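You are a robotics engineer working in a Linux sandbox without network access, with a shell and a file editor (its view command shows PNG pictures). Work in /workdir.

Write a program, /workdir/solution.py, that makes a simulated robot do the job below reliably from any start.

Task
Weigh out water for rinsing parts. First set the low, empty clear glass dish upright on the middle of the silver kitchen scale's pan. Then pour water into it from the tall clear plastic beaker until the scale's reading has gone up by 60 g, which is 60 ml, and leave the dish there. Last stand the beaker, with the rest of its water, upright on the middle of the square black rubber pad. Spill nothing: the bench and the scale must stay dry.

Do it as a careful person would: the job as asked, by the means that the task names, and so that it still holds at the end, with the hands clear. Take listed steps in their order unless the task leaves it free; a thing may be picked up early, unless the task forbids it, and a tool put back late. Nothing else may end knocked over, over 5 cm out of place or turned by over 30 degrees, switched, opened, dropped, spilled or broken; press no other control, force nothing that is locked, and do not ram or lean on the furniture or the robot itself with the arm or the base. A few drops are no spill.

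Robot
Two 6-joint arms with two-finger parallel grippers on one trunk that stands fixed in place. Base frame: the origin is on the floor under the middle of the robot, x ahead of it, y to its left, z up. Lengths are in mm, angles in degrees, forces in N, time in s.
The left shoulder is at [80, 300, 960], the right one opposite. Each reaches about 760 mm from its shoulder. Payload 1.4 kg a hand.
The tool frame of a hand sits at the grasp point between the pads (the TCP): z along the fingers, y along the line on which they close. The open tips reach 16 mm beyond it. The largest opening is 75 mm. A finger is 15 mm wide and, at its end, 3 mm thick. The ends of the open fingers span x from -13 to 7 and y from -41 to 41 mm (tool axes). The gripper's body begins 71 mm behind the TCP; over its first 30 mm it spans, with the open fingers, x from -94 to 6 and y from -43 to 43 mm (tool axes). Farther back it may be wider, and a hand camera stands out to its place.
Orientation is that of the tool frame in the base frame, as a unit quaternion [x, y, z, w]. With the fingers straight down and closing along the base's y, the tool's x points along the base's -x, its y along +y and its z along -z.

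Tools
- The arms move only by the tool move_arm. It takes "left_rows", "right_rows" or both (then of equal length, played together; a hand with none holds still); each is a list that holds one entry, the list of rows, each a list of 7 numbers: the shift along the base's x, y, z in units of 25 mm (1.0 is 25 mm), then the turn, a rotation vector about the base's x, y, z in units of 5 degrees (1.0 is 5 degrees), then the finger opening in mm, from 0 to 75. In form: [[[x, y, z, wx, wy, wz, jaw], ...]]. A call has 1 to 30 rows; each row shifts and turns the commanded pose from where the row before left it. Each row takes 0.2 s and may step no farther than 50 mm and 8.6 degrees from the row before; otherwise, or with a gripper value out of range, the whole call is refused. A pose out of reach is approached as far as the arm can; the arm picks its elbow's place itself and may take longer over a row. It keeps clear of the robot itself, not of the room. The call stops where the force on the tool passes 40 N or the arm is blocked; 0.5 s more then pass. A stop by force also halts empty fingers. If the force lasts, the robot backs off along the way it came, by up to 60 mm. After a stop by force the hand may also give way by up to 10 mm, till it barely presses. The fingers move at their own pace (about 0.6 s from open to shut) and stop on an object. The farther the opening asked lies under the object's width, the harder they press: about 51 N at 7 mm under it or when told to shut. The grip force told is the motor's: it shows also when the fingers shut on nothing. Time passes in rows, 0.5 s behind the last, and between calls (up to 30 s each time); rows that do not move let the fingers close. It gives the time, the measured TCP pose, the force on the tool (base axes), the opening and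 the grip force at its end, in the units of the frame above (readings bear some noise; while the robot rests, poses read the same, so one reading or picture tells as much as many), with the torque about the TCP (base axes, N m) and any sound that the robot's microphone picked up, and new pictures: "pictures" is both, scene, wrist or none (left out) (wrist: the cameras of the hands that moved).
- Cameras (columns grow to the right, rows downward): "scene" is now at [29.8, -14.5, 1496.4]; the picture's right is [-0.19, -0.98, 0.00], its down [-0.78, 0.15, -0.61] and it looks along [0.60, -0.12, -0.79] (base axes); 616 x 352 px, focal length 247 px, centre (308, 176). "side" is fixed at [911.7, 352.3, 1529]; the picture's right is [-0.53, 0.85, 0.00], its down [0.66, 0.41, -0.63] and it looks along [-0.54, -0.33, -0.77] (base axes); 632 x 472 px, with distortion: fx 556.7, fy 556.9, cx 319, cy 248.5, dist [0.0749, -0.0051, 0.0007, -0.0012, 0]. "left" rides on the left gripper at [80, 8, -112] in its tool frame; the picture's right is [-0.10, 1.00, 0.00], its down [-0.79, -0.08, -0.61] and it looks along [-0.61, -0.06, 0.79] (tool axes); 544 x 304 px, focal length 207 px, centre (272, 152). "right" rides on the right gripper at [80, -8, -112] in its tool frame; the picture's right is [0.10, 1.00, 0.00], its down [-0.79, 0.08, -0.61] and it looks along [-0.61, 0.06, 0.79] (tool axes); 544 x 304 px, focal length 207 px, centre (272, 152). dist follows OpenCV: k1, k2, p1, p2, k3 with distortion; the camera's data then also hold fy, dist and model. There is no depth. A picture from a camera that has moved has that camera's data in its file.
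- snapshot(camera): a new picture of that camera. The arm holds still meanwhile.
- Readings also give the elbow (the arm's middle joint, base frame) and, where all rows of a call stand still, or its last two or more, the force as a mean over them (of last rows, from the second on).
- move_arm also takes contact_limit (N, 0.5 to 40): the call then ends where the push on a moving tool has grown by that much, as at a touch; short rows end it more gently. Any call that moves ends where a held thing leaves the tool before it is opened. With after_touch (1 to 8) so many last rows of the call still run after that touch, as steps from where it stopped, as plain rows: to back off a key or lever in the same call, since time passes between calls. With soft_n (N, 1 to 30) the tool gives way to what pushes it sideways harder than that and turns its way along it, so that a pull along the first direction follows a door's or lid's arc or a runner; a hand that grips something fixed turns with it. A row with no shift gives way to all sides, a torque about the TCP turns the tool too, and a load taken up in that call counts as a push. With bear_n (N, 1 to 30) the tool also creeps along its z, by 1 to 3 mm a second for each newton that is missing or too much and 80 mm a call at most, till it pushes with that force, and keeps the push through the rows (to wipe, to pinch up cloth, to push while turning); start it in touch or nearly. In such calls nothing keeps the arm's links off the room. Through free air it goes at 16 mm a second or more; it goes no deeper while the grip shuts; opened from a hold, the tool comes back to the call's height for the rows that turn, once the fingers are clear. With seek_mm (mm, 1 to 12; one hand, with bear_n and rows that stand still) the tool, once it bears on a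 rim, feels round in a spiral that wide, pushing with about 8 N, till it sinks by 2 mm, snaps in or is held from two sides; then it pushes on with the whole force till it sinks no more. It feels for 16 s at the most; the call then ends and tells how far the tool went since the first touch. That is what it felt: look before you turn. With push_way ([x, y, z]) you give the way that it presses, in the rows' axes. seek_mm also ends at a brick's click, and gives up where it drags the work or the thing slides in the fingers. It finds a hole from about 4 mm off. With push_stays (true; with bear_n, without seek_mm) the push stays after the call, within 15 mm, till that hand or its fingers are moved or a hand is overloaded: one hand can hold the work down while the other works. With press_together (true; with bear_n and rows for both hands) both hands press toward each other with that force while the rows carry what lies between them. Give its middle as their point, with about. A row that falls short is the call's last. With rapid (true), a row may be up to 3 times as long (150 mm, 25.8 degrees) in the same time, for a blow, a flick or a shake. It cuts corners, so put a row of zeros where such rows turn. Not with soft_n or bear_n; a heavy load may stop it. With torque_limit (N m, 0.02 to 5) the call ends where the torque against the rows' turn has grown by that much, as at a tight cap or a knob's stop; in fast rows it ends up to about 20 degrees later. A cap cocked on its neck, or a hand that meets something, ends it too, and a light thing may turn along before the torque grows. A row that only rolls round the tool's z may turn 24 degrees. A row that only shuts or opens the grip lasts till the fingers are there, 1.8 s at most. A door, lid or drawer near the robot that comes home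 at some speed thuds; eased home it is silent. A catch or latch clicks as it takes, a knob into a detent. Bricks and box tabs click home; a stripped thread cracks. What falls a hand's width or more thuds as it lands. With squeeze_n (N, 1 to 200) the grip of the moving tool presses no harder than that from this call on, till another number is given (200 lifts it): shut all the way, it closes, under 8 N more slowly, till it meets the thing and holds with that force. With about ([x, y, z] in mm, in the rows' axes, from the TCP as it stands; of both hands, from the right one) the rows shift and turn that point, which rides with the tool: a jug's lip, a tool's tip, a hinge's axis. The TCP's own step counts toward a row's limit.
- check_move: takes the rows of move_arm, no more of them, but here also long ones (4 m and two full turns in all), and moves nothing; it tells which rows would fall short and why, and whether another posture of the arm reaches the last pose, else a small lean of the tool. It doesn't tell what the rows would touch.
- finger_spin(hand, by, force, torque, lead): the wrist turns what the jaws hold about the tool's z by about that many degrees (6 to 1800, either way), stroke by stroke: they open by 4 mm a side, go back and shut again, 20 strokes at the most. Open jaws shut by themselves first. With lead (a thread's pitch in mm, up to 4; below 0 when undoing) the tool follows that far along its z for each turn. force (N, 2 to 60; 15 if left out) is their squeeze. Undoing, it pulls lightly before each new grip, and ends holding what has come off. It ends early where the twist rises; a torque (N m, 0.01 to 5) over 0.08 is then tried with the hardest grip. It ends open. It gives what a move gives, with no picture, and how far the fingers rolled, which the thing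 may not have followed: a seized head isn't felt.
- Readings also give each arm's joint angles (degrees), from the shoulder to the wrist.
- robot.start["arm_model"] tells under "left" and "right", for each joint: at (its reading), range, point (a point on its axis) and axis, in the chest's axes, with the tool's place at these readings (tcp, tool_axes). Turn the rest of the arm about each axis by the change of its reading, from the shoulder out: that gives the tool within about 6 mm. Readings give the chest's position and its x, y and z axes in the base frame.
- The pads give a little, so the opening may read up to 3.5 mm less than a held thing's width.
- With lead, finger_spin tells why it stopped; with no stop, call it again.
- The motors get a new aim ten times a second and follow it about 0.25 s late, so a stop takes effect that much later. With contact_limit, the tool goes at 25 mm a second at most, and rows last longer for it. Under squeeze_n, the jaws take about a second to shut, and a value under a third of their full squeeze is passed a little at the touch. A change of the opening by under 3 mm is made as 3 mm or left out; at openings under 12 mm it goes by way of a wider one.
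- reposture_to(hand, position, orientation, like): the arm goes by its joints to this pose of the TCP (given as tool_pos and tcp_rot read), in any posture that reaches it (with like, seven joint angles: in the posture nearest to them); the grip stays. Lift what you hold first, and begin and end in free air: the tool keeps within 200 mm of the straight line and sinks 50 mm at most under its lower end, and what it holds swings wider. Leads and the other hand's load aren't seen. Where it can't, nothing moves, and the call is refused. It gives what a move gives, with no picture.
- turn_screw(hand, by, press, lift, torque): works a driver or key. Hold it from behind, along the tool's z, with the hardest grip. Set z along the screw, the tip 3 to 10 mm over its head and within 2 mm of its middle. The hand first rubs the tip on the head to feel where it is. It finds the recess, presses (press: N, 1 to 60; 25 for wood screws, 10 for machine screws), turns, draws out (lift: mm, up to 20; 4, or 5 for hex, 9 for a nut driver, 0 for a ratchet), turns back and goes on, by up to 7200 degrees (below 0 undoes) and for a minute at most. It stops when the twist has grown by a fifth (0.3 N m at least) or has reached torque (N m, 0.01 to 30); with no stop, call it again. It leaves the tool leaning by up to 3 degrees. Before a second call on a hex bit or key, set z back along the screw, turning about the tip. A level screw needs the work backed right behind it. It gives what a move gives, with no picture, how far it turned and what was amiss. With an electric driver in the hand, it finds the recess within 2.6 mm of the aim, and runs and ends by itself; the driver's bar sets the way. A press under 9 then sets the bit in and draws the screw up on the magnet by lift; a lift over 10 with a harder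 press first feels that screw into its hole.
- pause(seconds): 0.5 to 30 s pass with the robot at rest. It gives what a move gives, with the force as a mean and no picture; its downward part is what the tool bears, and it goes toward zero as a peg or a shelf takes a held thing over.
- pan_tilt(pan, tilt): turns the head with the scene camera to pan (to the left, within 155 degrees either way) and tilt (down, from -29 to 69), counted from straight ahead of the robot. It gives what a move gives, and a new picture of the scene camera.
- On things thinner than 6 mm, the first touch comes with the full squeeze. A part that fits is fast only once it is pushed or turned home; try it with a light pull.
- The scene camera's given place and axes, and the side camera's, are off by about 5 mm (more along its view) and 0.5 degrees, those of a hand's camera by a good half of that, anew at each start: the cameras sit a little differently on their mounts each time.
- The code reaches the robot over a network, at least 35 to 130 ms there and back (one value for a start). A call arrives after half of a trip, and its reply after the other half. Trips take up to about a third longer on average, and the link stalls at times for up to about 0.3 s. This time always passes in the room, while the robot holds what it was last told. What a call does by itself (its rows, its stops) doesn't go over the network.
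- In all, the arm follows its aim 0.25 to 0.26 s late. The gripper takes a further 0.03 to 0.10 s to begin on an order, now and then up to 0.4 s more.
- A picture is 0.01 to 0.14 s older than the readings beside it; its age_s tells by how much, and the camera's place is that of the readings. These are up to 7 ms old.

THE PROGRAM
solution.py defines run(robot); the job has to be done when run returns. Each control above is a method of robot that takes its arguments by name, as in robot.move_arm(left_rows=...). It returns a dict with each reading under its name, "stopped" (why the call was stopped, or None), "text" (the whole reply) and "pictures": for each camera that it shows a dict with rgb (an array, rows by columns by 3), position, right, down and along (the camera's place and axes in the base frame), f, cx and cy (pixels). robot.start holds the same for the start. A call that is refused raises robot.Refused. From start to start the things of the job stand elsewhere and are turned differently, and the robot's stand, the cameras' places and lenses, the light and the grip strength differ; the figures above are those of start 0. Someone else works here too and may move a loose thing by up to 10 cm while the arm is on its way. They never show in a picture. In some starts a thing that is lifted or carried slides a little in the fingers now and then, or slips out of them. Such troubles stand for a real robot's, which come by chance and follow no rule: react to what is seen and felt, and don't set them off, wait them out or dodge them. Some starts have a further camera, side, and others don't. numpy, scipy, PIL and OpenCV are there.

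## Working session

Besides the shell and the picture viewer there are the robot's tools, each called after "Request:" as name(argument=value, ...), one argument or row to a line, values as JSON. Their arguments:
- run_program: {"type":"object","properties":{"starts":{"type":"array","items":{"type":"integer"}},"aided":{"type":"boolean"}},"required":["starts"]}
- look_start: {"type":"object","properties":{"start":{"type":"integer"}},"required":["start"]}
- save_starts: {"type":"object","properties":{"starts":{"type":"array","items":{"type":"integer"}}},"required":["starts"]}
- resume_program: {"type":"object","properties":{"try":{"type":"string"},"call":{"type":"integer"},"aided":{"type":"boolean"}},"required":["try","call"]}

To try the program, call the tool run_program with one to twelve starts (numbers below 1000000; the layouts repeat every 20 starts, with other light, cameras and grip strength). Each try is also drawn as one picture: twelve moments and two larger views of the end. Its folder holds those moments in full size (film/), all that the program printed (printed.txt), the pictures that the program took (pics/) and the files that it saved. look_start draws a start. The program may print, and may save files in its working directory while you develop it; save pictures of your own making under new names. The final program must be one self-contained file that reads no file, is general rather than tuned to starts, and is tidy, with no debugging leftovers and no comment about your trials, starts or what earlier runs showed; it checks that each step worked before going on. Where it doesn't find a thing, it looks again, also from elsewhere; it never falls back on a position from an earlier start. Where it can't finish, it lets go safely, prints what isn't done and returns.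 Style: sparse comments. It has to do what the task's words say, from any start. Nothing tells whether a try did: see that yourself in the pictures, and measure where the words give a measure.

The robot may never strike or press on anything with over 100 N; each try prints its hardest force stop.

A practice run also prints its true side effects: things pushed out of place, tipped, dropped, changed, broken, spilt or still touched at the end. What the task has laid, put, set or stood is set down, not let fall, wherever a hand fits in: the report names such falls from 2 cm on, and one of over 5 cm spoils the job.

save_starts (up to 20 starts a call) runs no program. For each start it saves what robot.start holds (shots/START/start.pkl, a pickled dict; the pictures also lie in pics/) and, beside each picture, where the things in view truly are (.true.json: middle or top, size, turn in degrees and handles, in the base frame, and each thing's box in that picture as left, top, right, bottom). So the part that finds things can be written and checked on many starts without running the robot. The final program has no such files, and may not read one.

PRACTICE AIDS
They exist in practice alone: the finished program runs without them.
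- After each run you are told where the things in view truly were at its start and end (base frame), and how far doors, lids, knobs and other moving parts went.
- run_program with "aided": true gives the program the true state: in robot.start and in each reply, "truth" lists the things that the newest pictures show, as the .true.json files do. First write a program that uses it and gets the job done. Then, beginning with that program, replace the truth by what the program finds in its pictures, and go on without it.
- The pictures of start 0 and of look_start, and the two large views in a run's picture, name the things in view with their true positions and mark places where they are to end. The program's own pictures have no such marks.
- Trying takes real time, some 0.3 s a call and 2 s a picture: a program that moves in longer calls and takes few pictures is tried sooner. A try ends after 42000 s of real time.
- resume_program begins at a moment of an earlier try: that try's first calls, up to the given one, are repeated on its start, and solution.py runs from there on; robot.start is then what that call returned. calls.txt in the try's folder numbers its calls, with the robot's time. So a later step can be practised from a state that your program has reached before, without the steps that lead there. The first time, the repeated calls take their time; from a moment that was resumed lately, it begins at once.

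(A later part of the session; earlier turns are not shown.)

View /workdir/v/a.png

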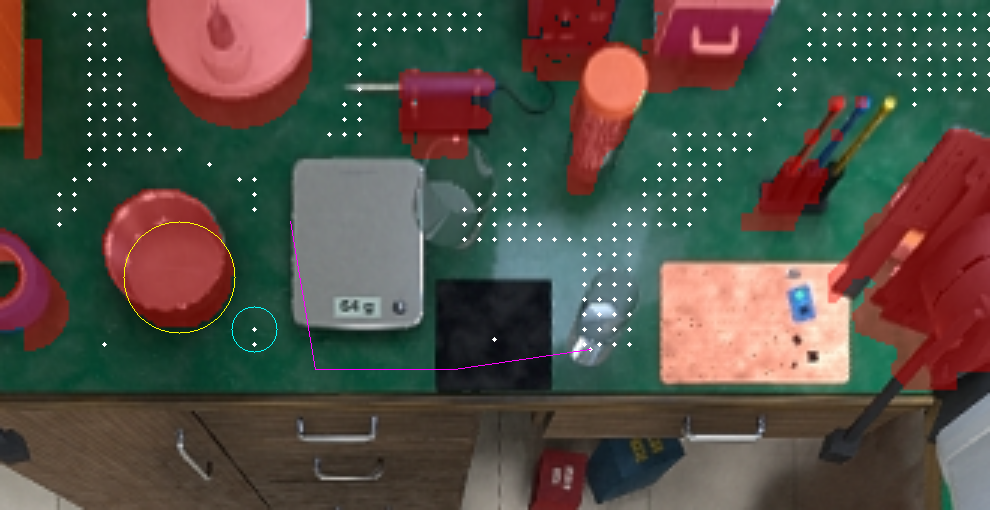

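Request:
run_program(
  starts=[120,121,130,131,132,133,134,135,136,137,138,139],
  aided=true,
)

```text
start 120: the program ran to its end; ended at 316 s after 258 calls; force stops 0; side effects: none; picture: runs/021_start120/film.png
truly, at the start (base frame, mm): glass rinsing dish middle [640.0, -80.0, 790.0], turned -1.0 degrees; kitchen scale pan top [638.0, 80.0, 778.0], turned -90.0 degrees; plastic water beaker middle [496.0, -227.0, 808.0], turned 3.0 degrees; black rubber pad middle [510.0, -100.0, 760.0], turned 180.0 degrees; steel parts dish middle [590.0, 320.0, 781.0], turned 180.0 degrees; kitchen scale tare button middle [534.0, 25.0, 779.0], slid to -0.0 (shut 0.0, open 2.0); masking tape middle [570.0, 550.0, 772.0], turned 180.0 degrees
truly, at the end (base frame, mm): glass rinsing dish middle [645.0, 78.0, 808.0], turned 20.0 degrees; kitchen scale pan top [638.0, 80.0, 778.0], turned -90.0 degrees; plastic water beaker middle [509.0, -100.0, 809.0], turned 15.0 degrees; black rubber pad middle [510.0, -100.0, 760.0], turned 180.0 degrees; kitchen scale tare button middle [534.0, 25.0, 779.0], slid to -0.0 (shut 0.0, open 2.0); kitchen scale middle [620.0, 80.0, 769.0], turned -90.0 degrees; square processor chip middle [480.0, -525.0, 763.0], turned -172.0 degrees; salmon soldering mat middle [525.0, -448.0, 761.0], turned 180.0 degrees; black memory chip middle [502.0, -504.0, 763.0], turned -149.0 degrees; blue repaired board middle [550.0, -510.0, 764.0], turned -168.0 degrees; cut shield lid middle [590.0, -500.0, 763.0], turned -103.0 degrees; steel parts dish middle [590.0, 320.0, 781.0], turned 180.0 degrees; red precision screwdriver middle [697.0, -475.0, 819.0], turned 180.0 degrees; blue precision screwdriver middle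 [697.0, -503.0, 819.0], turned 180.0 degrees; top bench drawer middle [629.0, 121.0, 646.0], slid to 0.0 (shut 0.0, open 340.0); yellow oil bottle cap middle [584.0, -668.0, 828.0], turned 180.0 degrees
truly, parts that move: kitchen scale tare button slides from 0 (shut) to 2 (open) mm: -0 at the start, -0 to -0 on the way, -0 at the end; top bench drawer slides from 0 (shut) to 340 (open) mm: 0 at the start, 0 to 0 on the way, 0 at the end; soldering heat knob turns from 0 (shut) to 90 (open) degrees: 0 at the start, 0 to 0 on the way, 0 at the end; desk fan speed dial turns from 0 (shut) to 120 (open) degrees: 0 at the start, 0 to 0 on the way, 0 at the end; middle bench drawer slides from 0 (shut) to 340 (open) mm: 0 at the start, 0 to 0 on the way, 0 at the end; desk fan vanes turns from 0 (shut) to 180 (open) degrees: -0 at the start, -0 to -0 on the way, -0 at the end; shallow bench drawer slides from 0 (shut) to 340 (open) mm: 0 at the start, 0 to 0 on the way, 0 at the end
Looking again, since there is no room to set the dish down.
Done: the reading went up by 59 g.

start 121: the program ran to its end; ended at 267 s after 229 calls; force stops 0; side effects: none; picture: runs/021_start121/film.png
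truly, at the start (base frame, mm): glass rinsing dish middle [623.0, -22.0, 790.0], turned 177.0 degrees; kitchen scale pan top [588.0, 130.0, 778.0], turned -90.0 degrees; plastic water beaker middle [428.0, -225.0, 808.0], turned -150.0 degrees; black rubber pad middle [460.0, -50.0, 760.0], turned -180.0 degrees; steel parts dish middle [540.0, 370.0, 781.0], turned 180.0 degrees; kitchen scale tare button middle [484.0, 75.0, 779.0], slid to -0.0 (shut 0.0, open 2.0); kitchen scale middle [570.0, 130.0, 769.0], turned -90.0 degrees
truly, at the end (base frame, mm): glass rinsing dish middle [593.0, 130.0, 808.0], turned -148.0 degrees; kitchen scale pan top [588.0, 130.0, 778.0], turned -90.0 degrees; plastic water beaker middle [458.0, -52.0, 809.0], turned -134.0 degrees; black rubber pad middle [460.0, -50.0, 760.0], turned 180.0 degrees; kitchen scale tare button middle [484.0, 75.0, 779.0], slid to -0.0 (shut 0.0, open 2.0); kitchen scale middle [570.0, 130.0, 769.0], turned -90.0 degrees; square processor chip middle [430.0, -475.0, 763.0], turned -172.0 degrees; salmon soldering mat middle [475.0, -398.0, 761.0], turned -180.0 degrees; blue repaired board middle [500.0, -460.0, 764.0], turned -168.0 degrees; cut shield lid middle [540.0, -450.0, 763.0], turned -103.0 degrees; red precision screwdriver middle [647.0, -424.0, 819.0], turned 180.0 degrees; blue precision screwdriver middle [647.0, -452.0, 819.0], turned 180.0 degrees; yellow oil bottle cap middle [535.0, -618.0, 828.0], turned -180.0 degrees; yellow precision screwdriver middle [647.0, -480.0, 819.0], turned 180.0 degrees; yellow oil bottle middle [535.0, -618.0, 786.0], turned -180.0 degrees; black driver stand middle [645.0, -450.0, 781.0], turned 180.0 degrees
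truly, parts that move: kitchen scale tare button slides from 0 (shut) to 2 (open) mm: -0 at the start, -0 to -0 on the way, -0 at the end; soldering heat knob turns from 0 (shut) to 90 (open) degrees: 0 at the start, 0 to 0 on the way, 0 at the end; top bench drawer slides from 0 (shut) to 340 (open) mm: 0 at the start, 0 to 0 on the way, 0 at the end; desk fan speed dial turns from 0 (shut) to 120 (open) degrees: 0 at the start, 0 to 0 on the way, 0 at the end; shallow bench drawer slides from 0 (shut) to 340 (open) mm: 0 at the start, 0 to 0 on the way, 0 at the end; desk fan vanes turns from 0 (shut) to 180 (open) degrees: -0 at the start, -0 to -0 on the way, -0 at the end; middle bench drawer slides from 0 (shut) to 340 (open) mm: 0 at the start, 0 to 0 on the way, 0 at the end
Done: the reading went up by 60 g.

start 130: the program ran to its end; ended at 263 s after 214 calls; force stops 0; side effects: none; picture: runs/021_start130/film.png
truly, at the start (base frame, mm): glass rinsing dish middle [678.0, -112.0, 790.0], turned 2.0 degrees; kitchen scale pan top [638.0, 80.0, 778.0], turned -90.0 degrees; plastic water beaker middle [522.0, -273.0, 808.0], turned 85.0 degrees; black rubber pad middle [510.0, -100.0, 760.0], turned 180.0 degrees; steel parts dish middle [590.0, 320.0, 781.0], turned 180.0 degrees; salmon soldering mat middle [525.0, -448.0, 761.0], turned 180.0 degrees; square processor chip middle [480.0, -525.0, 763.0], turned -172.0 degrees; kitchen scale tare button middle [534.0, 25.0, 779.0], slid to -0.0 (shut 0.0, open 2.0); blue repaired board middle [550.0, -510.0, 764.0], turned -168.0 degrees; masking tape middle [570.0, 550.0, 772.0], turned 180.0 degrees
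truly, at the end (base frame, mm): glass rinsing dish middle [645.0, 81.0, 808.0], turned 9.0 degrees; kitchen scale pan top [638.0, 80.0, 778.0], turned -90.0 degrees; plastic water beaker middle [511.0, -99.0, 809.0], turned 117.0 degrees; black rubber pad middle [510.0, -100.0, 760.0], turned 180.0 degrees; kitchen scale tare button middle [534.0, 25.0, 779.0], slid to -0.0 (shut 0.0, open 2.0); kitchen scale middle [620.0, 80.0, 769.0], turned -90.0 degrees; salmon soldering mat middle [525.0, -448.0, 761.0], turned 180.0 degrees; square processor chip middle [480.0, -525.0, 763.0], turned -172.0 degrees; blue repaired board middle [550.0, -510.0, 764.0], turned -168.0 degrees; cut shield lid middle [590.0, -500.0, 763.0], turned -103.0 degrees; red precision screwdriver middle [697.0, -475.0, 819.0], turned 180.0 degrees; blue precision screwdriver middle [697.0, -503.0, 819.0], turned 180.0 degrees; steel parts dish middle [590.0, 320.0, 781.0], turned 180.0 degrees; yellow precision screwdriver middle [697.0, -531.0, 819.0], turned 180.0 degrees; top bench drawer middle [629.0, 121.0, 646.0], slid to 0.0 (shut 0.0, open 340.0); yellow oil bottle cap middle [584.0, -668.0, 828.0], turned 180.0 degrees
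truly, parts that move: kitchen scale tare button slides from 0 (shut) to 2 (open) mm: -0 at the start, -0 to -0 on the way, -0 at the end; top bench drawer slides from 0 (shut) to 340 (open) mm: 0 at the start, 0 to 0 on the way, 0 at the end; soldering heat knob turns from 0 (shut) to 90 (open) degrees: 0 at the start, 0 to 0 on the way, 0 at the end; desk fan speed dial turns from 0 (shut) to 120 (open) degrees: 0 at the start, 0 to 0 on the way, 0 at the end; middle bench drawer slides from 0 (shut) to 340 (open) mm: 0 at the start, 0 to 0 on the way, 0 at the end; desk fan vanes turns from 0 (shut) to 180 (open) degrees: -0 at the start, -0 to -0 on the way, -0 at the end; shallow bench drawer slides from 0 (shut) to 340 (open) mm: 0 at the start, 0 to 0 on the way, 0 at the end
Looking again, since the right arm stopped: out of reach.
Done: the reading went up by 62 g.

start 131: the program ran to its end; ended at 209 s after 176 calls; force stops 0; side effects: none; picture: runs/021_start131/film.png
truly, at the start (base frame, mm): glass rinsing dish middle [601.0, -27.0, 790.0], turned -99.0 degrees; kitchen scale pan top [588.0, 130.0, 778.0], turned -90.0 degrees; plastic water beaker middle [467.0, -215.0, 808.0], turned 66.0 degrees; black rubber pad middle [447.0, -66.0, 760.0], turned 100.0 degrees; steel parts dish middle [540.0, 370.0, 781.0], turned 180.0 degrees; kitchen scale tare button middle [484.0, 75.0, 779.0], slid to -0.0 (shut 0.0, open 2.0); salmon soldering mat middle [475.0, -398.0, 761.0], turned 180.0 degrees; kitchen scale middle [570.0, 130.0, 769.0], turned -90.0 degrees; black memory chip middle [452.0, -454.0, 763.0], turned -149.0 degrees; square processor chip middle [430.0, -475.0, 763.0], turned -172.0 degrees; blue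 repaired board middle [500.0, -460.0, 764.0], turned -168.0 degrees
truly, at the end (base frame, mm): glass rinsing dish middle [591.0, 130.0, 808.0], turned -83.0 degrees; kitchen scale pan top [588.0, 130.0, 778.0], turned -90.0 degrees; plastic water beaker middle [445.0, -66.0, 809.0], turned 67.0 degrees; black rubber pad middle [447.0, -66.0, 760.0], turned 100.0 degrees; kitchen scale tare button middle [484.0, 75.0, 779.0], slid to -0.0 (shut 0.0, open 2.0); kitchen scale middle [570.0, 130.0, 769.0], turned -90.0 degrees; black memory chip middle [452.0, -454.0, 763.0], turned -149.0 degrees; square processor chip middle [430.0, -475.0, 763.0], turned -172.0 degrees; salmon soldering mat middle [475.0, -398.0, 761.0], turned 180.0 degrees; blue repaired board middle [500.0, -460.0, 764.0], turned -168.0 degrees; cut shield lid middle [540.0, -450.0, 763.0], turned -103.0 degrees; red precision screwdriver middle [647.0, -425.0, 819.0], turned 180.0 degrees; blue precision screwdriver middle [647.0, -453.0, 819.0], turned 180.0 degrees; yellow precision screwdriver middle [647.0, -481.0, 819.0], turned 180.0 degrees; yellow oil bottle middle [534.0, -618.0, 786.0], turned 180.0 degrees; long white connector middle [543.0, -587.0, 761.0], turned 180.0 degrees
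truly, parts that move: kitchen scale tare button slides from 0 (shut) to 2 (open) mm: -0 at the start, -0 to -0 on the way, -0 at the end; soldering heat knob turns from 0 (shut) to 90 (open) degrees: 0 at the start, 0 to 0 on the way, 0 at the end; top bench drawer slides from 0 (shut) to 340 (open) mm: 0 at the start, 0 to 0 on the way, 0 at the end; desk fan speed dial turns from 0 (shut) to 120 (open) degrees: 0 at the start, 0 to 0 on the way, 0 at the end; shallow bench drawer slides from 0 (shut) to 340 (open) mm: 0 at the start, 0 to 0 on the way, 0 at the end; desk fan vanes turns from 0 (shut) to 180 (open) degrees: -0 at the start, -0 to -0 on the way, -0 at the end; middle bench drawer slides from 0 (shut) to 340 (open) mm: 0 at the start, 0 to 0 on the way, 0 at the end
Done: the reading went up by 61 g.

start 132: the program ran to its end; ended at 318 s after 264 calls; force stops 0; side effects: none; picture: runs/021_start132/film.png
truly, at the start (base frame, mm): glass rinsing dish middle [687.0, -27.0, 790.0], turned 2.0 degrees; kitchen scale pan top [638.0, 180.0, 778.0], turned -90.0 degrees; plastic water beaker middle [494.0, -174.0, 808.0], turned 64.0 degrees; black rubber pad middle [514.0, -17.0, 760.0], turned 85.0 degrees; kitchen scale tare button middle [534.0, 125.0, 779.0], slid to -0.0 (shut 0.0, open 2.0); salmon soldering mat middle [525.0, -348.0, 761.0], turned 180.0 degrees; steel parts dish middle [590.0, 420.0, 781.0], turned 180.0 degrees; black memory chip middle [502.0, -404.0, 763.0], turned -149.0 degrees; square processor chip middle [480.0, -425.0, 763.0], turned -172.0 degrees; kitchen scale middle [620.0, 180.0, 769.0], turned -90.0 degrees
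truly, at the end (base frame, mm): glass rinsing dish middle [642.0, 182.0, 808.0], turned 5.0 degrees; kitchen scale pan top [638.0, 180.0, 778.0], turned -90.0 degrees; plastic water beaker middle [512.0, -16.0, 809.0], turned 78.0 degrees; black rubber pad middle [514.0, -17.0, 760.0], turned 85.0 degrees; kitchen scale tare button middle [534.0, 125.0, 779.0], slid to -0.0 (shut 0.0, open 2.0); kitchen scale middle [620.0, 180.0, 769.0], turned -90.0 degrees; square processor chip middle [480.0, -425.0, 763.0], turned -172.0 degrees; black memory chip middle [502.0, -404.0, 763.0], turned -149.0 degrees; salmon soldering mat middle [525.0, -348.0, 761.0], turned 180.0 degrees; blue repaired board middle [550.0, -410.0, 764.0], turned -168.0 degrees; yellow oil bottle cap middle [584.0, -568.0, 828.0], turned 180.0 degrees; cut shield lid middle [590.0, -400.0, 763.0], turned -103.0 degrees; yellow oil bottle middle [584.0, -568.0, 786.0], turned 180.0 degrees; small shield plate middle [549.0, -574.0, 760.0], turned 180.0 degrees; amber flux bottle cap middle [599.0, -618.0, 820.0], turned 180.0 degrees; blue precision screwdriver middle [697.0, -403.0, 819.0], turned 180.0 degrees
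truly, parts that move: kitchen scale tare button slides from 0 (shut) to 2 (open) mm: -0 at the start, -0 to -0 on the way, -0 at the end; soldering heat knob turns from 0 (shut) to 90 (open) degrees: 0 at the start, 0 to 0 on the way, 0 at the end; top bench drawer slides from 0 (shut) to 340 (open) mm: 0 at the start, 0 to 0 on the way, 0 at the end; desk fan speed dial turns from 0 (shut) to 120 (open) degrees: 0 at the start, 0 to 0 on the way, 0 at the end; shallow bench drawer slides from 0 (shut) to 340 (open) mm: 0 at the start, 0 to 0 on the way, 0 at the end; desk fan vanes turns from 0 (shut) to 180 (open) degrees: -0 at the start, -0 to -0 on the way, -0 at the end; middle bench drawer slides from 0 (shut) to 340 (open) mm: 0 at the start, 0 to 0 on the way, 0 at the end; left mouse button slides from 0 (shut) to 1 (open) mm: -0 at the start, -0 to -0 on the way, -0 at the end
Looking again, since the dish is not where it was.
Done: the reading went up by 59 g.

start 133: the program ran to its end; ended at 340 s after 284 calls; force stops 0; side effects: none; picture: runs/021_start133/film.png
truly, at the start (base frame, mm): glass rinsing dish middle [681.0, -126.0, 790.0], turned -89.0 degrees; kitchen scale pan top [638.0, 80.0, 778.0], turned -90.0 degrees; plastic water beaker middle [571.0, -247.0, 808.0], turned -106.0 degrees; black rubber pad middle [510.0, -100.0, 760.0], turned 180.0 degrees; steel parts dish middle [590.0, 320.0, 781.0], turned 180.0 degrees; kitchen scale tare button middle [534.0, 25.0, 779.0], slid to -0.0 (shut 0.0, open 2.0); masking tape middle [570.0, 550.0, 772.0], turned 180.0 degrees
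truly, at the end (base frame, mm): glass rinsing dish middle [638.0, 81.0, 808.0], turned -76.0 degrees; kitchen scale pan top [638.0, 80.0, 778.0], turned -90.0 degrees; plastic water beaker middle [537.0, -86.0, 809.0], turned -67.0 degrees; black rubber pad middle [538.0, -88.0, 760.0], turned -180.0 degrees; kitchen scale tare button middle [534.0, 25.0, 779.0], slid to -0.0 (shut 0.0, open 2.0); kitchen scale middle [620.0, 80.0, 769.0], turned -90.0 degrees; salmon soldering mat middle [525.0, -448.0, 761.0], turned 180.0 degrees; black memory chip middle [502.0, -504.0, 763.0], turned -149.0 degrees; square processor chip middle [480.0, -525.0, 763.0], turned -172.0 degrees; blue repaired board middle [550.0, -510.0, 764.0], turned -168.0 degrees; cut shield lid middle [590.0, -500.0, 763.0], turned -103.0 degrees; steel parts dish middle [590.0, 320.0, 781.0], turned 180.0 degrees; red precision screwdriver middle [697.0, -475.0, 819.0], turned 180.0 degrees; blue precision screwdriver middle [697.0, -503.0, 819.0], turned 180.0 degrees; top bench drawer middle [629.0, 121.0, 646.0], slid to 0.0 (shut 0.0, open 340.0); yellow oil bottle cap middle [584.0, -668.0, 828.0], turned 180.0 degrees
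truly, parts that move: kitchen scale tare button slides from 0 (shut) to 2 (open) mm: -0 at the start, -0 to -0 on the way, -0 at the end; top bench drawer slides from 0 (shut) to 340 (open) mm: 0 at the start, 0 to 0 on the way, 0 at the end; soldering heat knob turns from 0 (shut) to 90 (open) degrees: 0 at the start, 0 to 0 on the way, 0 at the end; curing start key slides from 0 (shut) to 2 (open) mm: -0 at the start, -0 to -0 on the way, -0 at the end; middle bench drawer slides from 0 (shut) to 340 (open) mm: 0 at the start, 0 to 0 on the way, 0 at the end; desk fan speed dial turns from 0 (shut) to 120 (open) degrees: 0 at the start, 0 to 0 on the way, 0 at the end; desk fan vanes turns from 0 (shut) to 180 (open) degrees: -0 at the start, -0 to -0 on the way, -0 at the end; shallow bench drawer slides from 0 (shut) to 340 (open) mm: 0 at the start, 0 to 0 on the way, 0 at the end
Looking again, since the scale or the pad has moved.
Done: the reading went up by 59 g.

start 134: the program ran to its end; ended at 207 s after 176 calls; force stops 0; side effects: none; picture: runs/021_start134/film.png
truly, at the start (base frame, mm): glass rinsing dish middle [582.0, -40.0, 790.0], turned 90.0 degrees; kitchen scale pan top [588.0, 180.0, 778.0], turned -90.0 degrees; plastic water beaker middle [507.0, -171.0, 808.0], turned 59.0 degrees; black rubber pad middle [447.0, -5.0, 760.0], turned -98.0 degrees; kitchen scale tare button middle [484.0, 125.0, 779.0], slid to -0.0 (shut 0.0, open 2.0); salmon soldering mat middle [475.0, -348.0, 761.0], turned 180.0 degrees; square processor chip middle [430.0, -425.0, 763.0], turned -172.0 degrees; kitchen scale middle [570.0, 180.0, 769.0], turned -90.0 degrees; blue repaired board middle [500.0, -410.0, 764.0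], turned -168.0 degrees; cut shield lid middle [540.0, -400.0, 763.0], turned -103.0 degrees
truly, at the end (base frame, mm): glass rinsing dish middle [589.0, 178.0, 808.0], turned 106.0 degrees; kitchen scale pan top [588.0, 180.0, 778.0], turned -90.0 degrees; plastic water beaker middle [447.0, -8.0, 809.0], turned 48.0 degrees; black rubber pad middle [447.0, -5.0, 760.0], turned -98.0 degrees; kitchen scale tare button middle [484.0, 125.0, 779.0], slid to -0.0 (shut 0.0, open 2.0); kitchen scale middle [570.0, 180.0, 769.0], turned -90.0 degrees; square processor chip middle [430.0, -425.0, 763.0], turned -172.0 degrees; blue repaired board middle [500.0, -410.0, 764.0], turned -168.0 degrees; salmon soldering mat middle [475.0, -348.0, 761.0], turned 180.0 degrees; yellow oil bottle cap middle [534.0, -568.0, 828.0], turned 180.0 degrees; cut shield lid middle [540.0, -400.0, 763.0], turned -103.0 degrees; yellow oil bottle middle [534.0, -568.0, 786.0], turned 180.0 degrees; blue precision screwdriver middle [647.0, -403.0, 819.0], turned 180.0 degrees; yellow precision screwdriver middle [647.0, -431.0, 819.0], turned 180.0 degrees; red precision screwdriver middle [647.0, -375.0, 819.0], turned 180.0 degrees; rosin bottle cap middle [600.0, -598.0, 829.0], turned 180.0 degrees
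truly, parts that move: kitchen scale tare button slides from 0 (shut) to 2 (open) mm: -0 at the start, -0 to -0 on the way, -0 at the end; top bench drawer slides from 0 (shut) to 340 (open) mm: 0 at the start, 0 to 0 on the way, 0 at the end; desk fan vanes turns from 0 (shut) to 180 (open) degrees: -0 at the start, -0 to -0 on the way, -0 at the end; shallow bench drawer slides from 0 (shut) to 340 (open) mm: 0 at the start, 0 to 0 on the way, 0 at the end; soldering heat knob turns from 0 (shut) to 90 (open) degrees: 0 at the start, 0 to 0 on the way, 0 at the end; desk fan speed dial turns from 0 (shut) to 120 (open) degrees: 0 at the start, 0 to 0 on the way, 0 at the end; middle bench drawer slides from 0 (shut) to 340 (open) mm: 0 at the start, 0 to 0 on the way, 0 at the end
Done: the reading went up by 60 g.

start 135: the program ran to its end; ended at 220 s after 191 calls; force stops 0; side effects: none; picture: runs/021_start135/film.png
truly, at the start (base frame, mm): glass rinsing dish middle [673.0, -46.0, 790.0], turned -68.0 degrees; kitchen scale pan top [638.0, 130.0, 778.0], turned -90.0 degrees; plastic water beaker middle [536.0, -179.0, 808.0], turned -106.0 degrees; black rubber pad middle [510.0, -50.0, 760.0], turned 180.0 degrees; kitchen scale tare button middle [534.0, 75.0, 779.0], slid to -0.0 (shut 0.0, open 2.0)
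truly, at the end (base frame, mm): glass rinsing dish middle [634.0, 132.0, 808.0], turned -91.0 degrees; kitchen scale pan top [638.0, 130.0, 778.0], turned -90.0 degrees; plastic water beaker middle [514.0, -53.0, 809.0], turned -91.0 degrees; black rubber pad middle [510.0, -50.0, 760.0], turned 180.0 degrees; kitchen scale tare button middle [534.0, 75.0, 779.0], slid to -0.0 (shut 0.0, open 2.0); kitchen scale middle [620.0, 130.0, 769.0], turned -90.0 degrees; square processor chip middle [480.0, -475.0, 763.0], turned -172.0 degrees; black memory chip middle [502.0, -454.0, 763.0], turned -149.0 degrees; salmon soldering mat middle [525.0, -398.0, 761.0], turned 180.0 degrees; blue repaired board middle [550.0, -460.0, 764.0], turned -168.0 degrees; cut shield lid middle [590.0, -450.0, 763.0], turned -103.0 degrees; yellow oil bottle cap middle [584.0, -618.0, 828.0], turned 180.0 degrees; red precision screwdriver middle [697.0, -425.0, 819.0], turned 180.0 degrees; blue precision screwdriver middle [697.0, -453.0, 819.0], turned 180.0 degrees; yellow precision screwdriver middle [697.0, -481.0, 819.0], turned 180.0 degrees; yellow oil bottle middle [584.0, -618.0, 786.0], turned 180.0 degrees
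truly, parts that move: kitchen scale tare button slides from 0 (shut) to 2 (open) mm: -0 at the start, -0 to -0 on the way, -0 at the end; soldering heat knob turns from 0 (shut) to 90 (open) degrees: 0 at the start, 0 to 0 on the way, 0 at the end; top bench drawer slides from 0 (shut) to 340 (open) mm: 0 at the start, 0 to 0 on the way, 0 at the end; desk fan speed dial turns from 0 (shut) to 120 (open) degrees: 0 at the start, 0 to 0 on the way, 0 at the end; shallow bench drawer slides from 0 (shut) to 340 (open) mm: 0 at the start, 0 to 0 on the way, 0 at the end; desk fan vanes turns from 0 (shut) to 180 (open) degrees: -0 at the start, -0 to -0 on the way, -0 at the end; middle bench drawer slides from 0 (shut) to 340 (open) mm: 0 at the start, 0 to 0 on the way, 0 at the end
Done: the reading went up by 60 g.

start 136: the program ran to its end; ended at 206 s after 171 calls; force stops 0; side effects: none; picture: runs/021_start136/film.png
truly, at the start (base frame, mm): glass rinsing dish middle [648.0, -158.0, 790.0], turned 7.0 degrees; kitchen scale pan top [638.0, 130.0, 778.0], turned -90.0 degrees; plastic water beaker middle [496.0, -189.0, 808.0], turned 28.0 degrees; black rubber pad middle [508.0, -62.0, 760.0], turned 3.0 degrees; steel parts dish middle [590.0, 370.0, 781.0], turned 180.0 degrees; kitchen scale tare button middle [534.0, 75.0, 779.0], slid to -0.0 (shut 0.0, open 2.0); salmon soldering mat middle [525.0, -398.0, 761.0], turned 180.0 degrees; kitchen scale middle [620.0, 130.0, 769.0], turned -90.0 degrees; square processor chip middle [480.0, -475.0, 763.0], turned -172.0 degrees
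truly, at the end (base frame, mm): glass rinsing dish middle [640.0, 125.0, 808.0], turned 63.0 degrees; kitchen scale pan top [638.0, 130.0, 778.0], turned -90.0 degrees; plastic water beaker middle [508.0, -60.0, 809.0], turned 38.0 degrees; black rubber pad middle [508.0, -62.0, 760.0], turned 3.0 degrees; kitchen scale tare button middle [534.0, 75.0, 779.0], slid to -0.0 (shut 0.0, open 2.0); kitchen scale middle [620.0, 130.0, 769.0], turned -90.0 degrees; salmon soldering mat middle [525.0, -398.0, 761.0], turned 180.0 degrees; blue repaired board middle [550.0, -460.0, 764.0], turned -168.0 degrees; yellow oil bottle cap middle [584.0, -618.0, 828.0], turned 180.0 degrees; red precision screwdriver middle [697.0, -425.0, 819.0], turned 180.0 degrees; blue precision screwdriver middle [697.0, -453.0, 819.0], turned 180.0 degrees; yellow precision screwdriver middle [697.0, -481.0, 819.0], turned 180.0 degrees; yellow oil bottle middle [584.0, -618.0, 786.0], turned 180.0 degrees; blue soldering iron middle [805.0, 48.0, 794.0], turned 180.0 degrees; top bench drawer middle [629.0, 171.0, 646.0], slid to 0.0 (shut 0.0, open 340.0); black driver stand middle [695.0, -450.0, 781.0], turned 180.0 degrees
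truly, parts that move: kitchen scale tare button slides from 0 (shut) to 2 (open) mm: -0 at the start, -0 to -0 on the way, -0 at the end; soldering heat knob turns from 0 (shut) to 90 (open) degrees: 0 at the start, 0 to 0 on the way, 0 at the end; top bench drawer slides from 0 (shut) to 340 (open) mm: 0 at the start, 0 to 0 on the way, 0 at the end; desk fan speed dial turns from 0 (shut) to 120 (open) degrees: 0 at the start, 0 to 0 on the way, 0 at the end; middle bench drawer slides from 0 (shut) to 340 (open) mm: 0 at the start, 0 to 0 on the way, 0 at the end; desk fan vanes turns from 0 (shut) to 180 (open) degrees: -0 at the start, -0 to -0 on the way, -0 at the end; left mouse button slides from 0 (shut) to 1 (open) mm: -0 at the start, -0 to -0 on the way, -0 at the end; shallow bench drawer slides from 0 (shut) to 340 (open) mm: 0 at the start, 0 to 0 on the way, 0 at the end
Done: the reading went up by 61 g.

start 137: the program ran to its end; ended at 493 s after 422 calls; force stops 0; side effects: none; picture: runs/021_start137/film.png
truly, at the start (base frame, mm): glass rinsing dish middle [698.0, -57.0, 790.0], turned 81.0 degrees; kitchen scale pan top [688.0, 130.0, 778.0], turned -90.0 degrees; plastic water beaker middle [514.0, -230.0, 808.0], turned -20.0 degrees; black rubber pad middle [560.0, -50.0, 760.0], turned -180.0 degrees; phone screen middle [167.0, -750.0, 767.0], turned to -0.0 degrees (shut 0.0, open 115.0); black smartphone middle [167.0, -750.0, 763.0], turned 172.0 degrees; patterned cloth scrap middle [450.0, -719.0, 760.0], its own corners [[525.0, -705.0, 760.0], [414.0, -651.0, 760.0], [374.0, -734.0, 760.0], [485.0, -788.0, 760.0]], 100% lying open; kitchen scale tare button middle [584.0, 75.0, 779.0], slid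 to -0.0 (shut 0.0, open 2.0); black computer mouse middle [473.0, -724.0, 777.0], turned 158.0 degrees; left mouse button middle [501.0, -721.0, 781.0], slid to -0.0 (shut 0.0, open 1.0); salmon soldering mat middle [575.0, -398.0, 761.0], turned -180.0 degrees; black phone case middle [-9.0, -729.0, 765.0], turned 119.0 degrees; blue repaired board middle [600.0, -460.0, 764.0], turned -168.0 degrees
truly, at the end (base frame, mm): glass rinsing dish middle [692.0, 126.0, 808.0], turned 55.0 degrees; kitchen scale pan top [688.0, 130.0, 778.0], turned -90.0 degrees; plastic water beaker middle [557.0, -49.0, 809.0], turned -10.0 degrees; black rubber pad middle [560.0, -50.0, 760.0], turned -180.0 degrees; kitchen scale tare button middle [584.0, 75.0, 779.0], slid to -0.0 (shut 0.0, open 2.0); kitchen scale middle [670.0, 130.0, 769.0], turned -90.0 degrees; salmon soldering mat middle [575.0, -398.0, 761.0], turned -180.0 degrees; blue repaired board middle [600.0, -460.0, 764.0], turned -168.0 degrees; yellow oil bottle cap middle [635.0, -618.0, 828.0], turned -180.0 degrees; steel parts dish middle [640.0, 370.0, 781.0], turned 180.0 degrees; top bench drawer middle [679.0, 171.0, 646.0], slid to 0.0 (shut 0.0, open 340.0); blue soldering iron middle [855.0, 48.0, 794.0], turned 180.0 degrees; yellow oil bottle middle [635.0, -618.0, 786.0], turned -180.0 degrees; black computer mouse middle [473.0, -724.0, 777.0], turned 158.0 degrees; patterned cloth scrap middle [450.0, -719.0, 760.0], its own corners [[525.0, -705.0, 760.0], [414.0, -651.0, 760.0], [374.0, -734.0, 760.0], [485.0, -788.0, 760.0]], 100% lying open; left mouse button middle [501.0, -721.0, 781.0], slid to -0.0 (shut 0.0, open 1.0)
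truly, parts that move: phone screen turns from 0 (shut) to 115 (open) degrees: -0 at the start, -0 to -0 on the way, -0 at the end; kitchen scale tare button slides from 0 (shut) to 2 (open) mm: -0 at the start, -0 to -0 on the way, -0 at the end; left mouse button slides from 0 (shut) to 1 (open) mm: -0 at the start, -0 to -0 on the way, -0 at the end; top bench drawer slides from 0 (shut) to 340 (open) mm: 0 at the start, 0 to 0 on the way, 0 at the end; shallow bench drawer slides from 0 (shut) to 340 (open) mm: 0 at the start, 0 to 0 on the way, 0 at the end; soldering heat knob turns from 0 (shut) to 90 (open) degrees: 0 at the start, 0 to 0 on the way, 0 at the end; desk fan speed dial turns from 0 (shut) to 120 (open) degrees: 0 at the start, 0 to 0 on the way, 0 at the end; middle bench drawer slides from 0 (shut) to 340 (open) mm: 0 at the start, 0 to 0 on the way, 0 at the end
Looking again, since the right arm stopped: stopped in row 5 (right hand): the held thing left the tool; the commanded pose is now the measured one.
Looking again, since the left arm stopped: stopped in row 4 (left hand): the held thing left the tool; the commanded pose is now the measured one.
Done: the reading went up by 62 g.

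start 138: the program ran to its end; ended at 222 s after 181 calls; force stops 0; side effects: none; picture: runs/021_start138/film.png
truly, at the start (base frame, mm): glass rinsing dish middle [598.0, -22.0, 790.0], turned -90.0 degrees; kitchen scale pan top [588.0, 130.0, 778.0], turned -90.0 degrees; plastic water beaker middle [462.0, -215.0, 808.0], turned -165.0 degrees; black rubber pad middle [460.0, -50.0, 760.0], turned 180.0 degrees; kitchen scale tare button middle [484.0, 75.0, 779.0], slid to -0.0 (shut 0.0, open 2.0); salmon soldering mat middle [475.0, -398.0, 761.0], turned 180.0 degrees; kitchen scale middle [570.0, 130.0, 769.0], turned -90.0 degrees; black memory chip middle [452.0, -454.0, 763.0], turned -149.0 degrees; square processor chip middle [430.0, -475.0, 763.0], turned -172.0 degrees
truly, at the end (base frame, mm): glass rinsing dish middle [590.0, 132.0, 808.0], turned -78.0 degrees; kitchen scale pan top [588.0, 130.0, 778.0], turned -90.0 degrees; plastic water beaker middle [465.0, -53.0, 809.0], turned -155.0 degrees; black rubber pad middle [460.0, -50.0, 760.0], turned 180.0 degrees; kitchen scale tare button middle [484.0, 75.0, 779.0], slid to -0.0 (shut 0.0, open 2.0); kitchen scale middle [570.0, 130.0, 769.0], turned -90.0 degrees; square processor chip middle [430.0, -475.0, 763.0], turned -172.0 degrees; black memory chip middle [452.0, -454.0, 763.0], turned -149.0 degrees; salmon soldering mat middle [475.0, -398.0, 761.0], turned 180.0 degrees; blue repaired board middle [500.0, -460.0, 764.0], turned -168.0 degrees; cut shield lid middle [540.0, -450.0, 763.0], turned -103.0 degrees; yellow oil bottle cap middle [534.0, -618.0, 828.0], turned 180.0 degrees; red precision screwdriver middle [647.0, -425.0,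 819.0], turned 180.0 degrees; blue precision screwdriver middle [647.0, -453.0, 819.0], turned 180.0 degrees; yellow precision screwdriver middle [647.0, -481.0, 819.0], turned 180.0 degrees; yellow oil bottle middle [534.0, -618.0, 786.0], turned 180.0 degrees
truly, parts that move: kitchen scale tare button slides from 0 (shut) to 2 (open) mm: -0 at the start, -0 to -0 on the way, -0 at the end; soldering heat knob turns from 0 (shut) to 90 (open) degrees: 0 at the start, 0 to 0 on the way, 0 at the end; top bench drawer slides from 0 (shut) to 340 (open) mm: 0 at the start, 0 to 0 on the way, 0 at the end; desk fan speed dial turns from 0 (shut) to 120 (open) degrees: 0 at the start, 0 to 0 on the way, 0 at the end; shallow bench drawer slides from 0 (shut) to 340 (open) mm: 0 at the start, 0 to 0 on the way, 0 at the end; desk fan vanes turns from 0 (shut) to 180 (open) degrees: -0 at the start, -0 to -0 on the way, -0 at the end; middle bench drawer slides from 0 (shut) to 340 (open) mm: 0 at the start, 0 to 0 on the way, 0 at the end
Done: the reading went up by 59 g.

start 139: the program ran to its end; ended at 264 s after 220 calls; force stops 0; side effects: none; picture: runs/021_start139/film.png
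truly, at the start (base frame, mm): glass rinsing dish middle [635.0, -29.0, 790.0], turned 64.0 degrees; kitchen scale pan top [588.0, 130.0, 778.0], turned -90.0 degrees; plastic water beaker middle [475.0, -176.0, 808.0], turned -8.0 degrees; black rubber pad middle [460.0, -50.0, 760.0], turned 180.0 degrees; steel parts dish middle [540.0, 370.0, 781.0], turned 180.0 degrees; kitchen scale tare button middle [484.0, 75.0, 779.0], slid to -0.0 (shut 0.0, open 2.0); kitchen scale middle [570.0, 130.0, 769.0], turned -90.0 degrees; salmon soldering mat middle [475.0, -398.0, 761.0], turned 180.0 degrees
truly, at the end (base frame, mm): glass rinsing dish middle [596.0, 129.0, 808.0], turned 73.0 degrees; kitchen scale pan top [588.0, 130.0, 778.0], turned -90.0 degrees; plastic water beaker middle [460.0, -49.0, 809.0], turned -5.0 degrees; black rubber pad middle [460.0, -50.0, 760.0], turned 180.0 degrees; kitchen scale tare button middle [484.0, 75.0, 779.0], slid to -0.0 (shut 0.0, open 2.0); kitchen scale middle [570.0, 130.0, 769.0], turned -90.0 degrees; salmon soldering mat middle [475.0, -398.0, 761.0], turned 180.0 degrees; blue repaired board middle [500.0, -460.0, 764.0], turned -168.0 degrees; red precision screwdriver middle [647.0, -425.0, 819.0], turned 180.0 degrees; blue precision screwdriver middle [647.0, -453.0, 819.0], turned 180.0 degrees; yellow precision screwdriver middle [647.0, -481.0, 819.0], turned 180.0 degrees; yellow oil bottle middle [534.0, -618.0, 786.0], turned 180.0 degrees; black driver stand middle [645.0, -450.0, 781.0], turned 180.0 degrees; glue bottle cap middle [631.0, -595.0, 824.0], turned 180.0 degrees; blue soldering iron middle [755.0, 48.0, 794.0], turned 180.0 degrees; white flux paste tub middle [574.0, -602.0,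 769.0], turned 152.0 degrees
truly, parts that move: kitchen scale tare button slides from 0 (shut) to 2 (open) mm: -0 at the start, -0 to -0 on the way, -0 at the end; top bench drawer slides from 0 (shut) to 340 (open) mm: 0 at the start, 0 to 0 on the way, 0 at the end; soldering heat knob turns from 0 (shut) to 90 (open) degrees: 0 at the start, 0 to 0 on the way, 0 at the end; desk fan speed dial turns from 0 (shut) to 120 (open) degrees: 0 at the start, 0 to 0 on the way, 0 at the end; shallow bench drawer slides from 0 (shut) to 340 (open) mm: 0 at the start, 0 to 0 on the way, 0 at the end; desk fan vanes turns from 0 (shut) to 180 (open) degrees: -0 at the start, -0 to -0 on the way, -0 at the end; middle bench drawer slides from 0 (shut) to 340 (open) mm: 0 at the start, 0 to 0 on the way, 0 at the end
Looking again, since there is no room to set the beaker down.
Done: the reading went up by 61 g.
```

```bash
cd /workdir && python3 sm.py runs/021_*
```

```text
== 021_start120 | take dish l 14.0; take dish r 13.8; TROUBLE 36 there is no room to set the dish down; aside [ 662.3 -131.5 763.3 16.7]; take dish r 14.0; HELDERR@83 [-9.2  2.6  7.4]; OFF BY dish [ 4.8 -1.9 0. ]; take beaker l 14.0; HELDERR@213 [-10.2   2.7   1.4]; OFF BY beaker [ 19. -15. 0.]; take beaker l 14.0; OFF BY beaker [-2.5 0.5 0. ]; OFF BY dish [ 6.4 -2.5 0. ]; OFF BY beaker [-1.5 1.5 0. ]; UNDONE [] | pulses 0 0 25 52 55 58 59 59 | min {'sure': 0.7, 'spot': 0.41, 'held': 0.25}
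== 021_start121 | take dish l 14.0; take dish l 13.6; take dish l 8.7; OFF BY dish [10.7 -1.4 0. ]; take dish l 14.0; OFF BY dish [ 6.5 -1.5 0. ]; take beaker l 13.8; NONE beaker spot@101 0.34; TROUBLE 101 the beaker is not where it was; take beaker l 13.8; OFF BY beaker [ 3. -1.5 0. ]; OFF BY dish [ 6.9 -1.6 0. ]; OFF BY beaker [ 2.8 -2. 0. ]; UNDONE [] | pulses 0 0 19 54 57 60 60 | min {'sure': 0.63, 'spot': 0.34, 'held': 0.31}
== 021_start130 | take dish r 14.0;  ! 45 None ['right hand out of reach, approached as far as the arm can: row 1 (row 1: the arm is stretched; sh; TROUBLE 46 the right arm stopped: out of reach; take beaker r 13.6; take beaker l 14.0; OFF BY beaker [0.5 2.6 0. ]; OFF BY dish [5.7 1.5 0. ]; OFF BY beaker [0.4 1.6 0. ]; UNDONE [] | pulses 0 0 23 55 58 62 62 | min {'sure': 0.61, 'spot': 0.44, 'held': 0.44}
== 021_start131 | take dish l 14.0; OFF BY dish [ 3. -0.5 0. ]; take beaker l 14.0; OFF BY beaker [-1.1 0.1 0. ]; OFF BY dish [ 3.8 -0.8 0. ]; OFF BY beaker [-0.6 0.6 0. ]; UNDONE [] | pulses 0 0 24 52 57 61 61 | min {'sure': 0.71, 'spot': 0.44, 'held': 0.37}
== 021_start132 | take dish l 13.3; HELDERR@36 [  2.2 -12.6   6.3]; OFF BY dish [3.1 2. 0. ]; take beaker l 14.0; NONE dish spot@132 0.35; TROUBLE 132 the dish is not where it was; aside [656.5 276. 797. -36.6]; HELDERR@138 [-1.3  3.4 -7.7]; HELDERR@141 [ -5.1   2.2 -10.9]; take beaker l 13.6; OFF BY beaker [-1.6 2.1 0. ]; OFF BY dish [4.5 0.8 0. ]; OFF BY beaker [-1.2 2.6 0. ]; UNDONE [] | pulses 0 0 25 52 58 58 58 58 59 59 | min {'sure': 0.65, 'spot': 0.35, 'held': 0.25}
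== 021_start133 | take dish r 14.0; OFF BY dish [-1.6 1.6 0. ]; take beaker r 13.4; take beaker l 14.0; TROUBLE 207 the scale or the pad has moved; take beaker l 14.0; OFF BY beaker [ 8.6 -6.1 0. ]; take beaker l 14.0; OFF BY beaker [-1.9 2. 0. ]; OFF BY dish [-1.4 0.6 0. ]; OFF BY beaker [0.1 1.9 0. ]; UNDONE [] | pulses 0 0 7 58 58 59 59 | min {'sure': 0.61, 'spot': 0.37, 'held': 0.2}
== 021_start134 | take dish l 14.0; OFF BY dish [1.1 0.1 0. ]; take beaker l 14.0; OFF BY beaker [-0.4 -3. 0. ]; OFF BY dish [ 1.3 -3.1 0. ]; OFF BY beaker [ 0.1 -2. 0. ]; UNDONE [] | pulses 0 0 21 53 57 60 60 | min {'sure': 0.66, 'spot': 0.45, 'held': 0.35}
== 021_start135 | take dish l 13.2; OFF BY dish [-4.8 2.5 0. ]; take beaker l 14.0; OFF BY beaker [ 3. -2. 0.]; OFF BY dish [-3.6 0.9 0. ]; OFF BY beaker [ 4.4 -1.9 0. ]; UNDONE [] | pulses 0 0 21 54 57 60 60 | min {'sure': 0.7, 'spot': 0.46, 'held': 0.41}
== 021_start136 | take dish r 13.1; HELDERR@36 [ 3.8  5.1 -7.4]; HELDERR@45 [-2.4  3.8 -6.4]; OFF BY dish [ 2.1 -5.3 0. ]; take beaker l 14.0; OFF BY beaker [0. 3. 0.]; OFF BY dish [ 2. -6.3 0. ]; OFF BY beaker [1. 2.5 0. ]; UNDONE [] | pulses 0 0 25 52 57 61 61 | min {'sure': 0.69, 'spot': 0.49, 'held': 0.43}
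== 021_start137 | take dish r 14.0; TROUBLE 30 the right arm stopped: the held thing left the tool; take dish l 12.8; OFF BY dish [ 2.5 -3.5 0. ]; take beaker l 14.0; SLIDE beaker@100 46>82; TROUBLE 104 the left arm stopped: the held thing left the tool; take beaker l 14.0; SLIDE beaker@135 53>91; aside [ 513.9 -217.4 757.9 -48.9]; take beaker l 14.0; SLIDE beaker@172 54>87; aside [521.6 4. 763.1 -32.5]; take beaker l 14.0; SLIDE beaker@205 53>89; aside [518.4 7.8 760. -32.5]; take beaker l 14.0; SLIDE beaker@233 52>90; aside [569.9 -51.9 758. -34.6]; take beaker l 14.0; HELDERR@368 [-14.9   0.4  -1.7]; OFF BY beaker [12.5 -4.5 0. ]; take beaker l 14.0; OFF BY beaker [-4. 1.5 0. ]; OFF BY dish [ 3.4 -4.8 0. ]; OFF BY beaker [-2.5 1.5 0. ]; UNDONE [] | pulses 0 0 26 51 53 58 62 62 | min {'sure': 0.65, 'spot': 0.5, 'held': 0.31}
== 021_start138 | take dish l 14.0; OFF BY dish [2.7 2.9 0. ]; take beaker l 14.0; OFF BY beaker [ 7.6 -2.5 0. ]; OFF BY dish [3.8 0.4 0. ]; OFF BY beaker [ 6.6 -3.5 0. ]; UNDONE [] | pulses 0 0 24 53 56 59 59 | min {'sure': 0.69, 'spot': 0.41, 'held': 0.33}
== 021_start139 | take dish l 14.0; OFF BY dish [ 7.6 -2.5 0. ]; take beaker l 14.0; TROUBLE 147 there is no room to set the beaker down; aside [616.9 215.6 797. -43.5]; take beaker l 13.4; OFF BY beaker [0.1 1.1 0. ]; OFF BY dish [ 8.4 -2.3 0. ]; OFF BY beaker [1. 1.6 0. ]; UNDONE [] | pulses 0 0 25 52 57 61 61 | min {'sure': 0.51, 'spot': 0.49, 'held': 0.43}
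```

```bash
cd /workdir && cat rot.py | head -40; grep -n -E 'WEIGH|held|take|TROUBLE' runs/021_start133/dbg.txt | sed -n '18,60p' | cut -c1-150
```

```text
# rot.py run : hand tilt (from level hold) vs true beaker tilt per call
import pickle,sys,numpy as np
from scipy.spatial.transform import Rotation as Ro
np.set_printoptions(precision=1,suppress=True,linewidth=200)
st,log=pickle.load(open(sys.argv[1]+'/log.pkl','rb')); R0=None; prev=None
for i,(t,n,kw,r) in enumerate(log):
    if 'left_rows' in kw and 55<r['left_gripper_width']<66:
        b=[x for x in r['truth'] if 'beaker' in x['name']]
        R=Ro.from_quat(r['left_tcp_rot'])
        if R0 is None: R0=R; up=R.inv().apply([0,0,1])
        ht=np.degrees(np.arccos(R.apply(up)[2].clip(-1,1)))
        if b: print(i+1,len(kw['left_rows'][0]),r['clock'],'hand',round(ht),'true',b[0]['tilt'],b[0]['yaw'],'w',r['left_gripper_width'],r['left_grasp_force'],'in hand',R.inv().apply(np.array(b[0]['centre'])-r['left_tool_pos']))
34:beaker 105 held 0.37 0 [-8. -3. 57.] w 60.5 off [-0.3  0.7  0.6] [477.5  41.  793. ] err [ 9.4 -5.4 -3.5] tilt 6
35:beaker 107 held 0.40 0 [-6.  0. 57.] w 60.5 off [1.1 0.6 2.4] [466.8 135.4 798.8] err [ 7.  -3.9 -3.7] tilt 6
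36:beaker 110 held 0.40 0 [-4. -1. 56.] w 60.5 off [ 0.2 -0.9 -0.6] [563.2 155.1 796.4] err [ 4.8 -3.5 -2.1] tilt 9
37:beaker 112 held 0.29 0 [-4. -1. 56.] w 60.5 off [ 0.2 -0.8  2.4] [660.3 170.6 798.6] err [ 3.8 -2.8 -2.9] tilt 10
38:beaker 116 held 0.33 0 [-4. -2. 59.] w 60.5 off [-1.7 -2.  -2.7] [656.  157.5 814.7] err [ 4.  -2.3 -3.8] tilt 25
40:WEIGH 0 volume 185
41:WEIGH 0 volume 126
42:beaker 132 held 0.29 0 [-4. -2. 59.] w 60.5 off [ 1.8 -0.9  7.1] [654.7 145.  838.8] err [ 4.  -0.4 -3.7] tilt 46
44:WEIGH 7 volume 71
45:beaker 144 held 0.23 0 [-4. -2. 59.] w 60.5 off [-0.4 -3.2  2.7] [652.6 142.5 835. ] err [ 3.8 -0.7 -2.5] tilt 58
47:WEIGH 58 volume 39
48:beaker 154 held 0.20 0 [-4. -2. 59.] w 60.5 off [-0.7 -0.9  0. ] [651.9 143.8 833.4] err [ 3.1 -0.4 -3.1] tilt 64
50:WEIGH 58 volume 36
51:beaker 166 held 0.23 0 [-4. -2. 59.] w 60.5 off [-0.9 -0.2 -5.2] [651.5 144.4 828.5] err [ 3.7  0.3 -1. ] tilt 65
53:WEIGH 59 volume 33
54:WEIGH 59 volume 33
55:beaker 185 held 0.30 0 [-4. -2. 59.] w 60.5 off [1.1 2.1 2.2] [661.2 173.5 798.5] err [ 2.5  0.3 -6. ] tilt 14
56:beaker 187 held 0.35 0 [-4. -4. 58.] w 60.5 off [-0.9 -0.5 -0.8] [563.5 155.  796.1] err [ 3.8 -0.2 -1.4] tilt 16
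57:beaker 189 held 0.35 0 [-4. -1. 58.] w 60.5 off [-1.9  0.3  0.4] [462.4 134.1 796.4] err [ 2.9 -1.9 -0.1] tilt 16
58:beaker 191 held 0.35 0 [-10.  -3.  59.] w 60.5 off [-0.7 -0.2  1.5] [470.8  42.1 796.7] err [ 8.4 -5.9 -3.8] tilt 15
59:beaker 193 held 0.30 0 [ 2. -2. 55.] w 60.5 off [ 0.1 -1.9  2.6] [455.4 -43.8 802.5] err [-1.6  0.1  1. ] tilt 15
60:beaker 196 held 0.31 0 [ 0.  1. 56.] w 60.5 off [1.3 0.4 0.5] [ 506.1 -105.   795.5] err [-0.8 -1.1  0. ] tilt 15
61:beaker 200 held 0.30 0 [ 0.  0. 57.] w 60.5 off [ 1.  -0.5  0.9] [ 506.4 -101.6  772.9] err [-0.4 -0.6  0.4] tilt 15
62:TROUBLE 207 the scale or the pad has moved
65:take beaker left 14.0 [ 0.  0. 53.] 62 -42
70:beaker 234 held 0.51 0 [-2. -2. 53.] w 60.8 off [ 0.2 -1.6  0.6] [ 521.6 -109.3  761.5] err [ 1.5 -0.8 -0. ] tilt 0
71:beaker 237 held 0.38 0 [ 2. -1. 49.] w 60.5 off [ 0.9  1.3 -0.1] [ 518.7 -104.5  799.8] err [-2.4  2.1  1.3] tilt 4
72:beaker 240 held 0.41 0 [ 0. -2. 48.] w 60.5 off [-1.7 -1.5  1.8] [534.1 -92.3 798.7] err [-1.9  1.4  0.2] tilt 4
73:beaker 243 held 0.45 0 [ 2.  0. 47.] w 60.5 off [ 0.7 -0.2  0.7] [531.3 -91.1 774.7] err [-2.7  2.5  1.2] tilt 4
76:take beaker left 14.0 [ 0.  0. 53.] 62 -39
81:beaker 267 held 0.55 0 [-4. -1. 52.] w 60.5 off [-1.4 -1.1 -0.9] [542.9 -98.4 761. ] err [ 1.  -1.6 -0.5] tilt 0
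82:beaker 270 held 0.51 0 [-4.  1. 52.] w 60.5 off [1.3 0.6 0.5] [544.4 -98.4 796.5] err [ 1.5 -0.6 -0. ] tilt 0
83:beaker 272 held 0.49 0 [-4.  2. 53.] w 60.5 off [ 0.4  1.  -1.8] [533.  -90.5 793.2] err [ 1.1 -1.8 -0.3] tilt 0
84:beaker 275 held 0.55 0 [-4.  0. 52.] w 60.5 off [-0.8 -0.5  0.9] [533.9 -89.6 774.9] err [ 1.  -1.9  0.4] tilt 0
```

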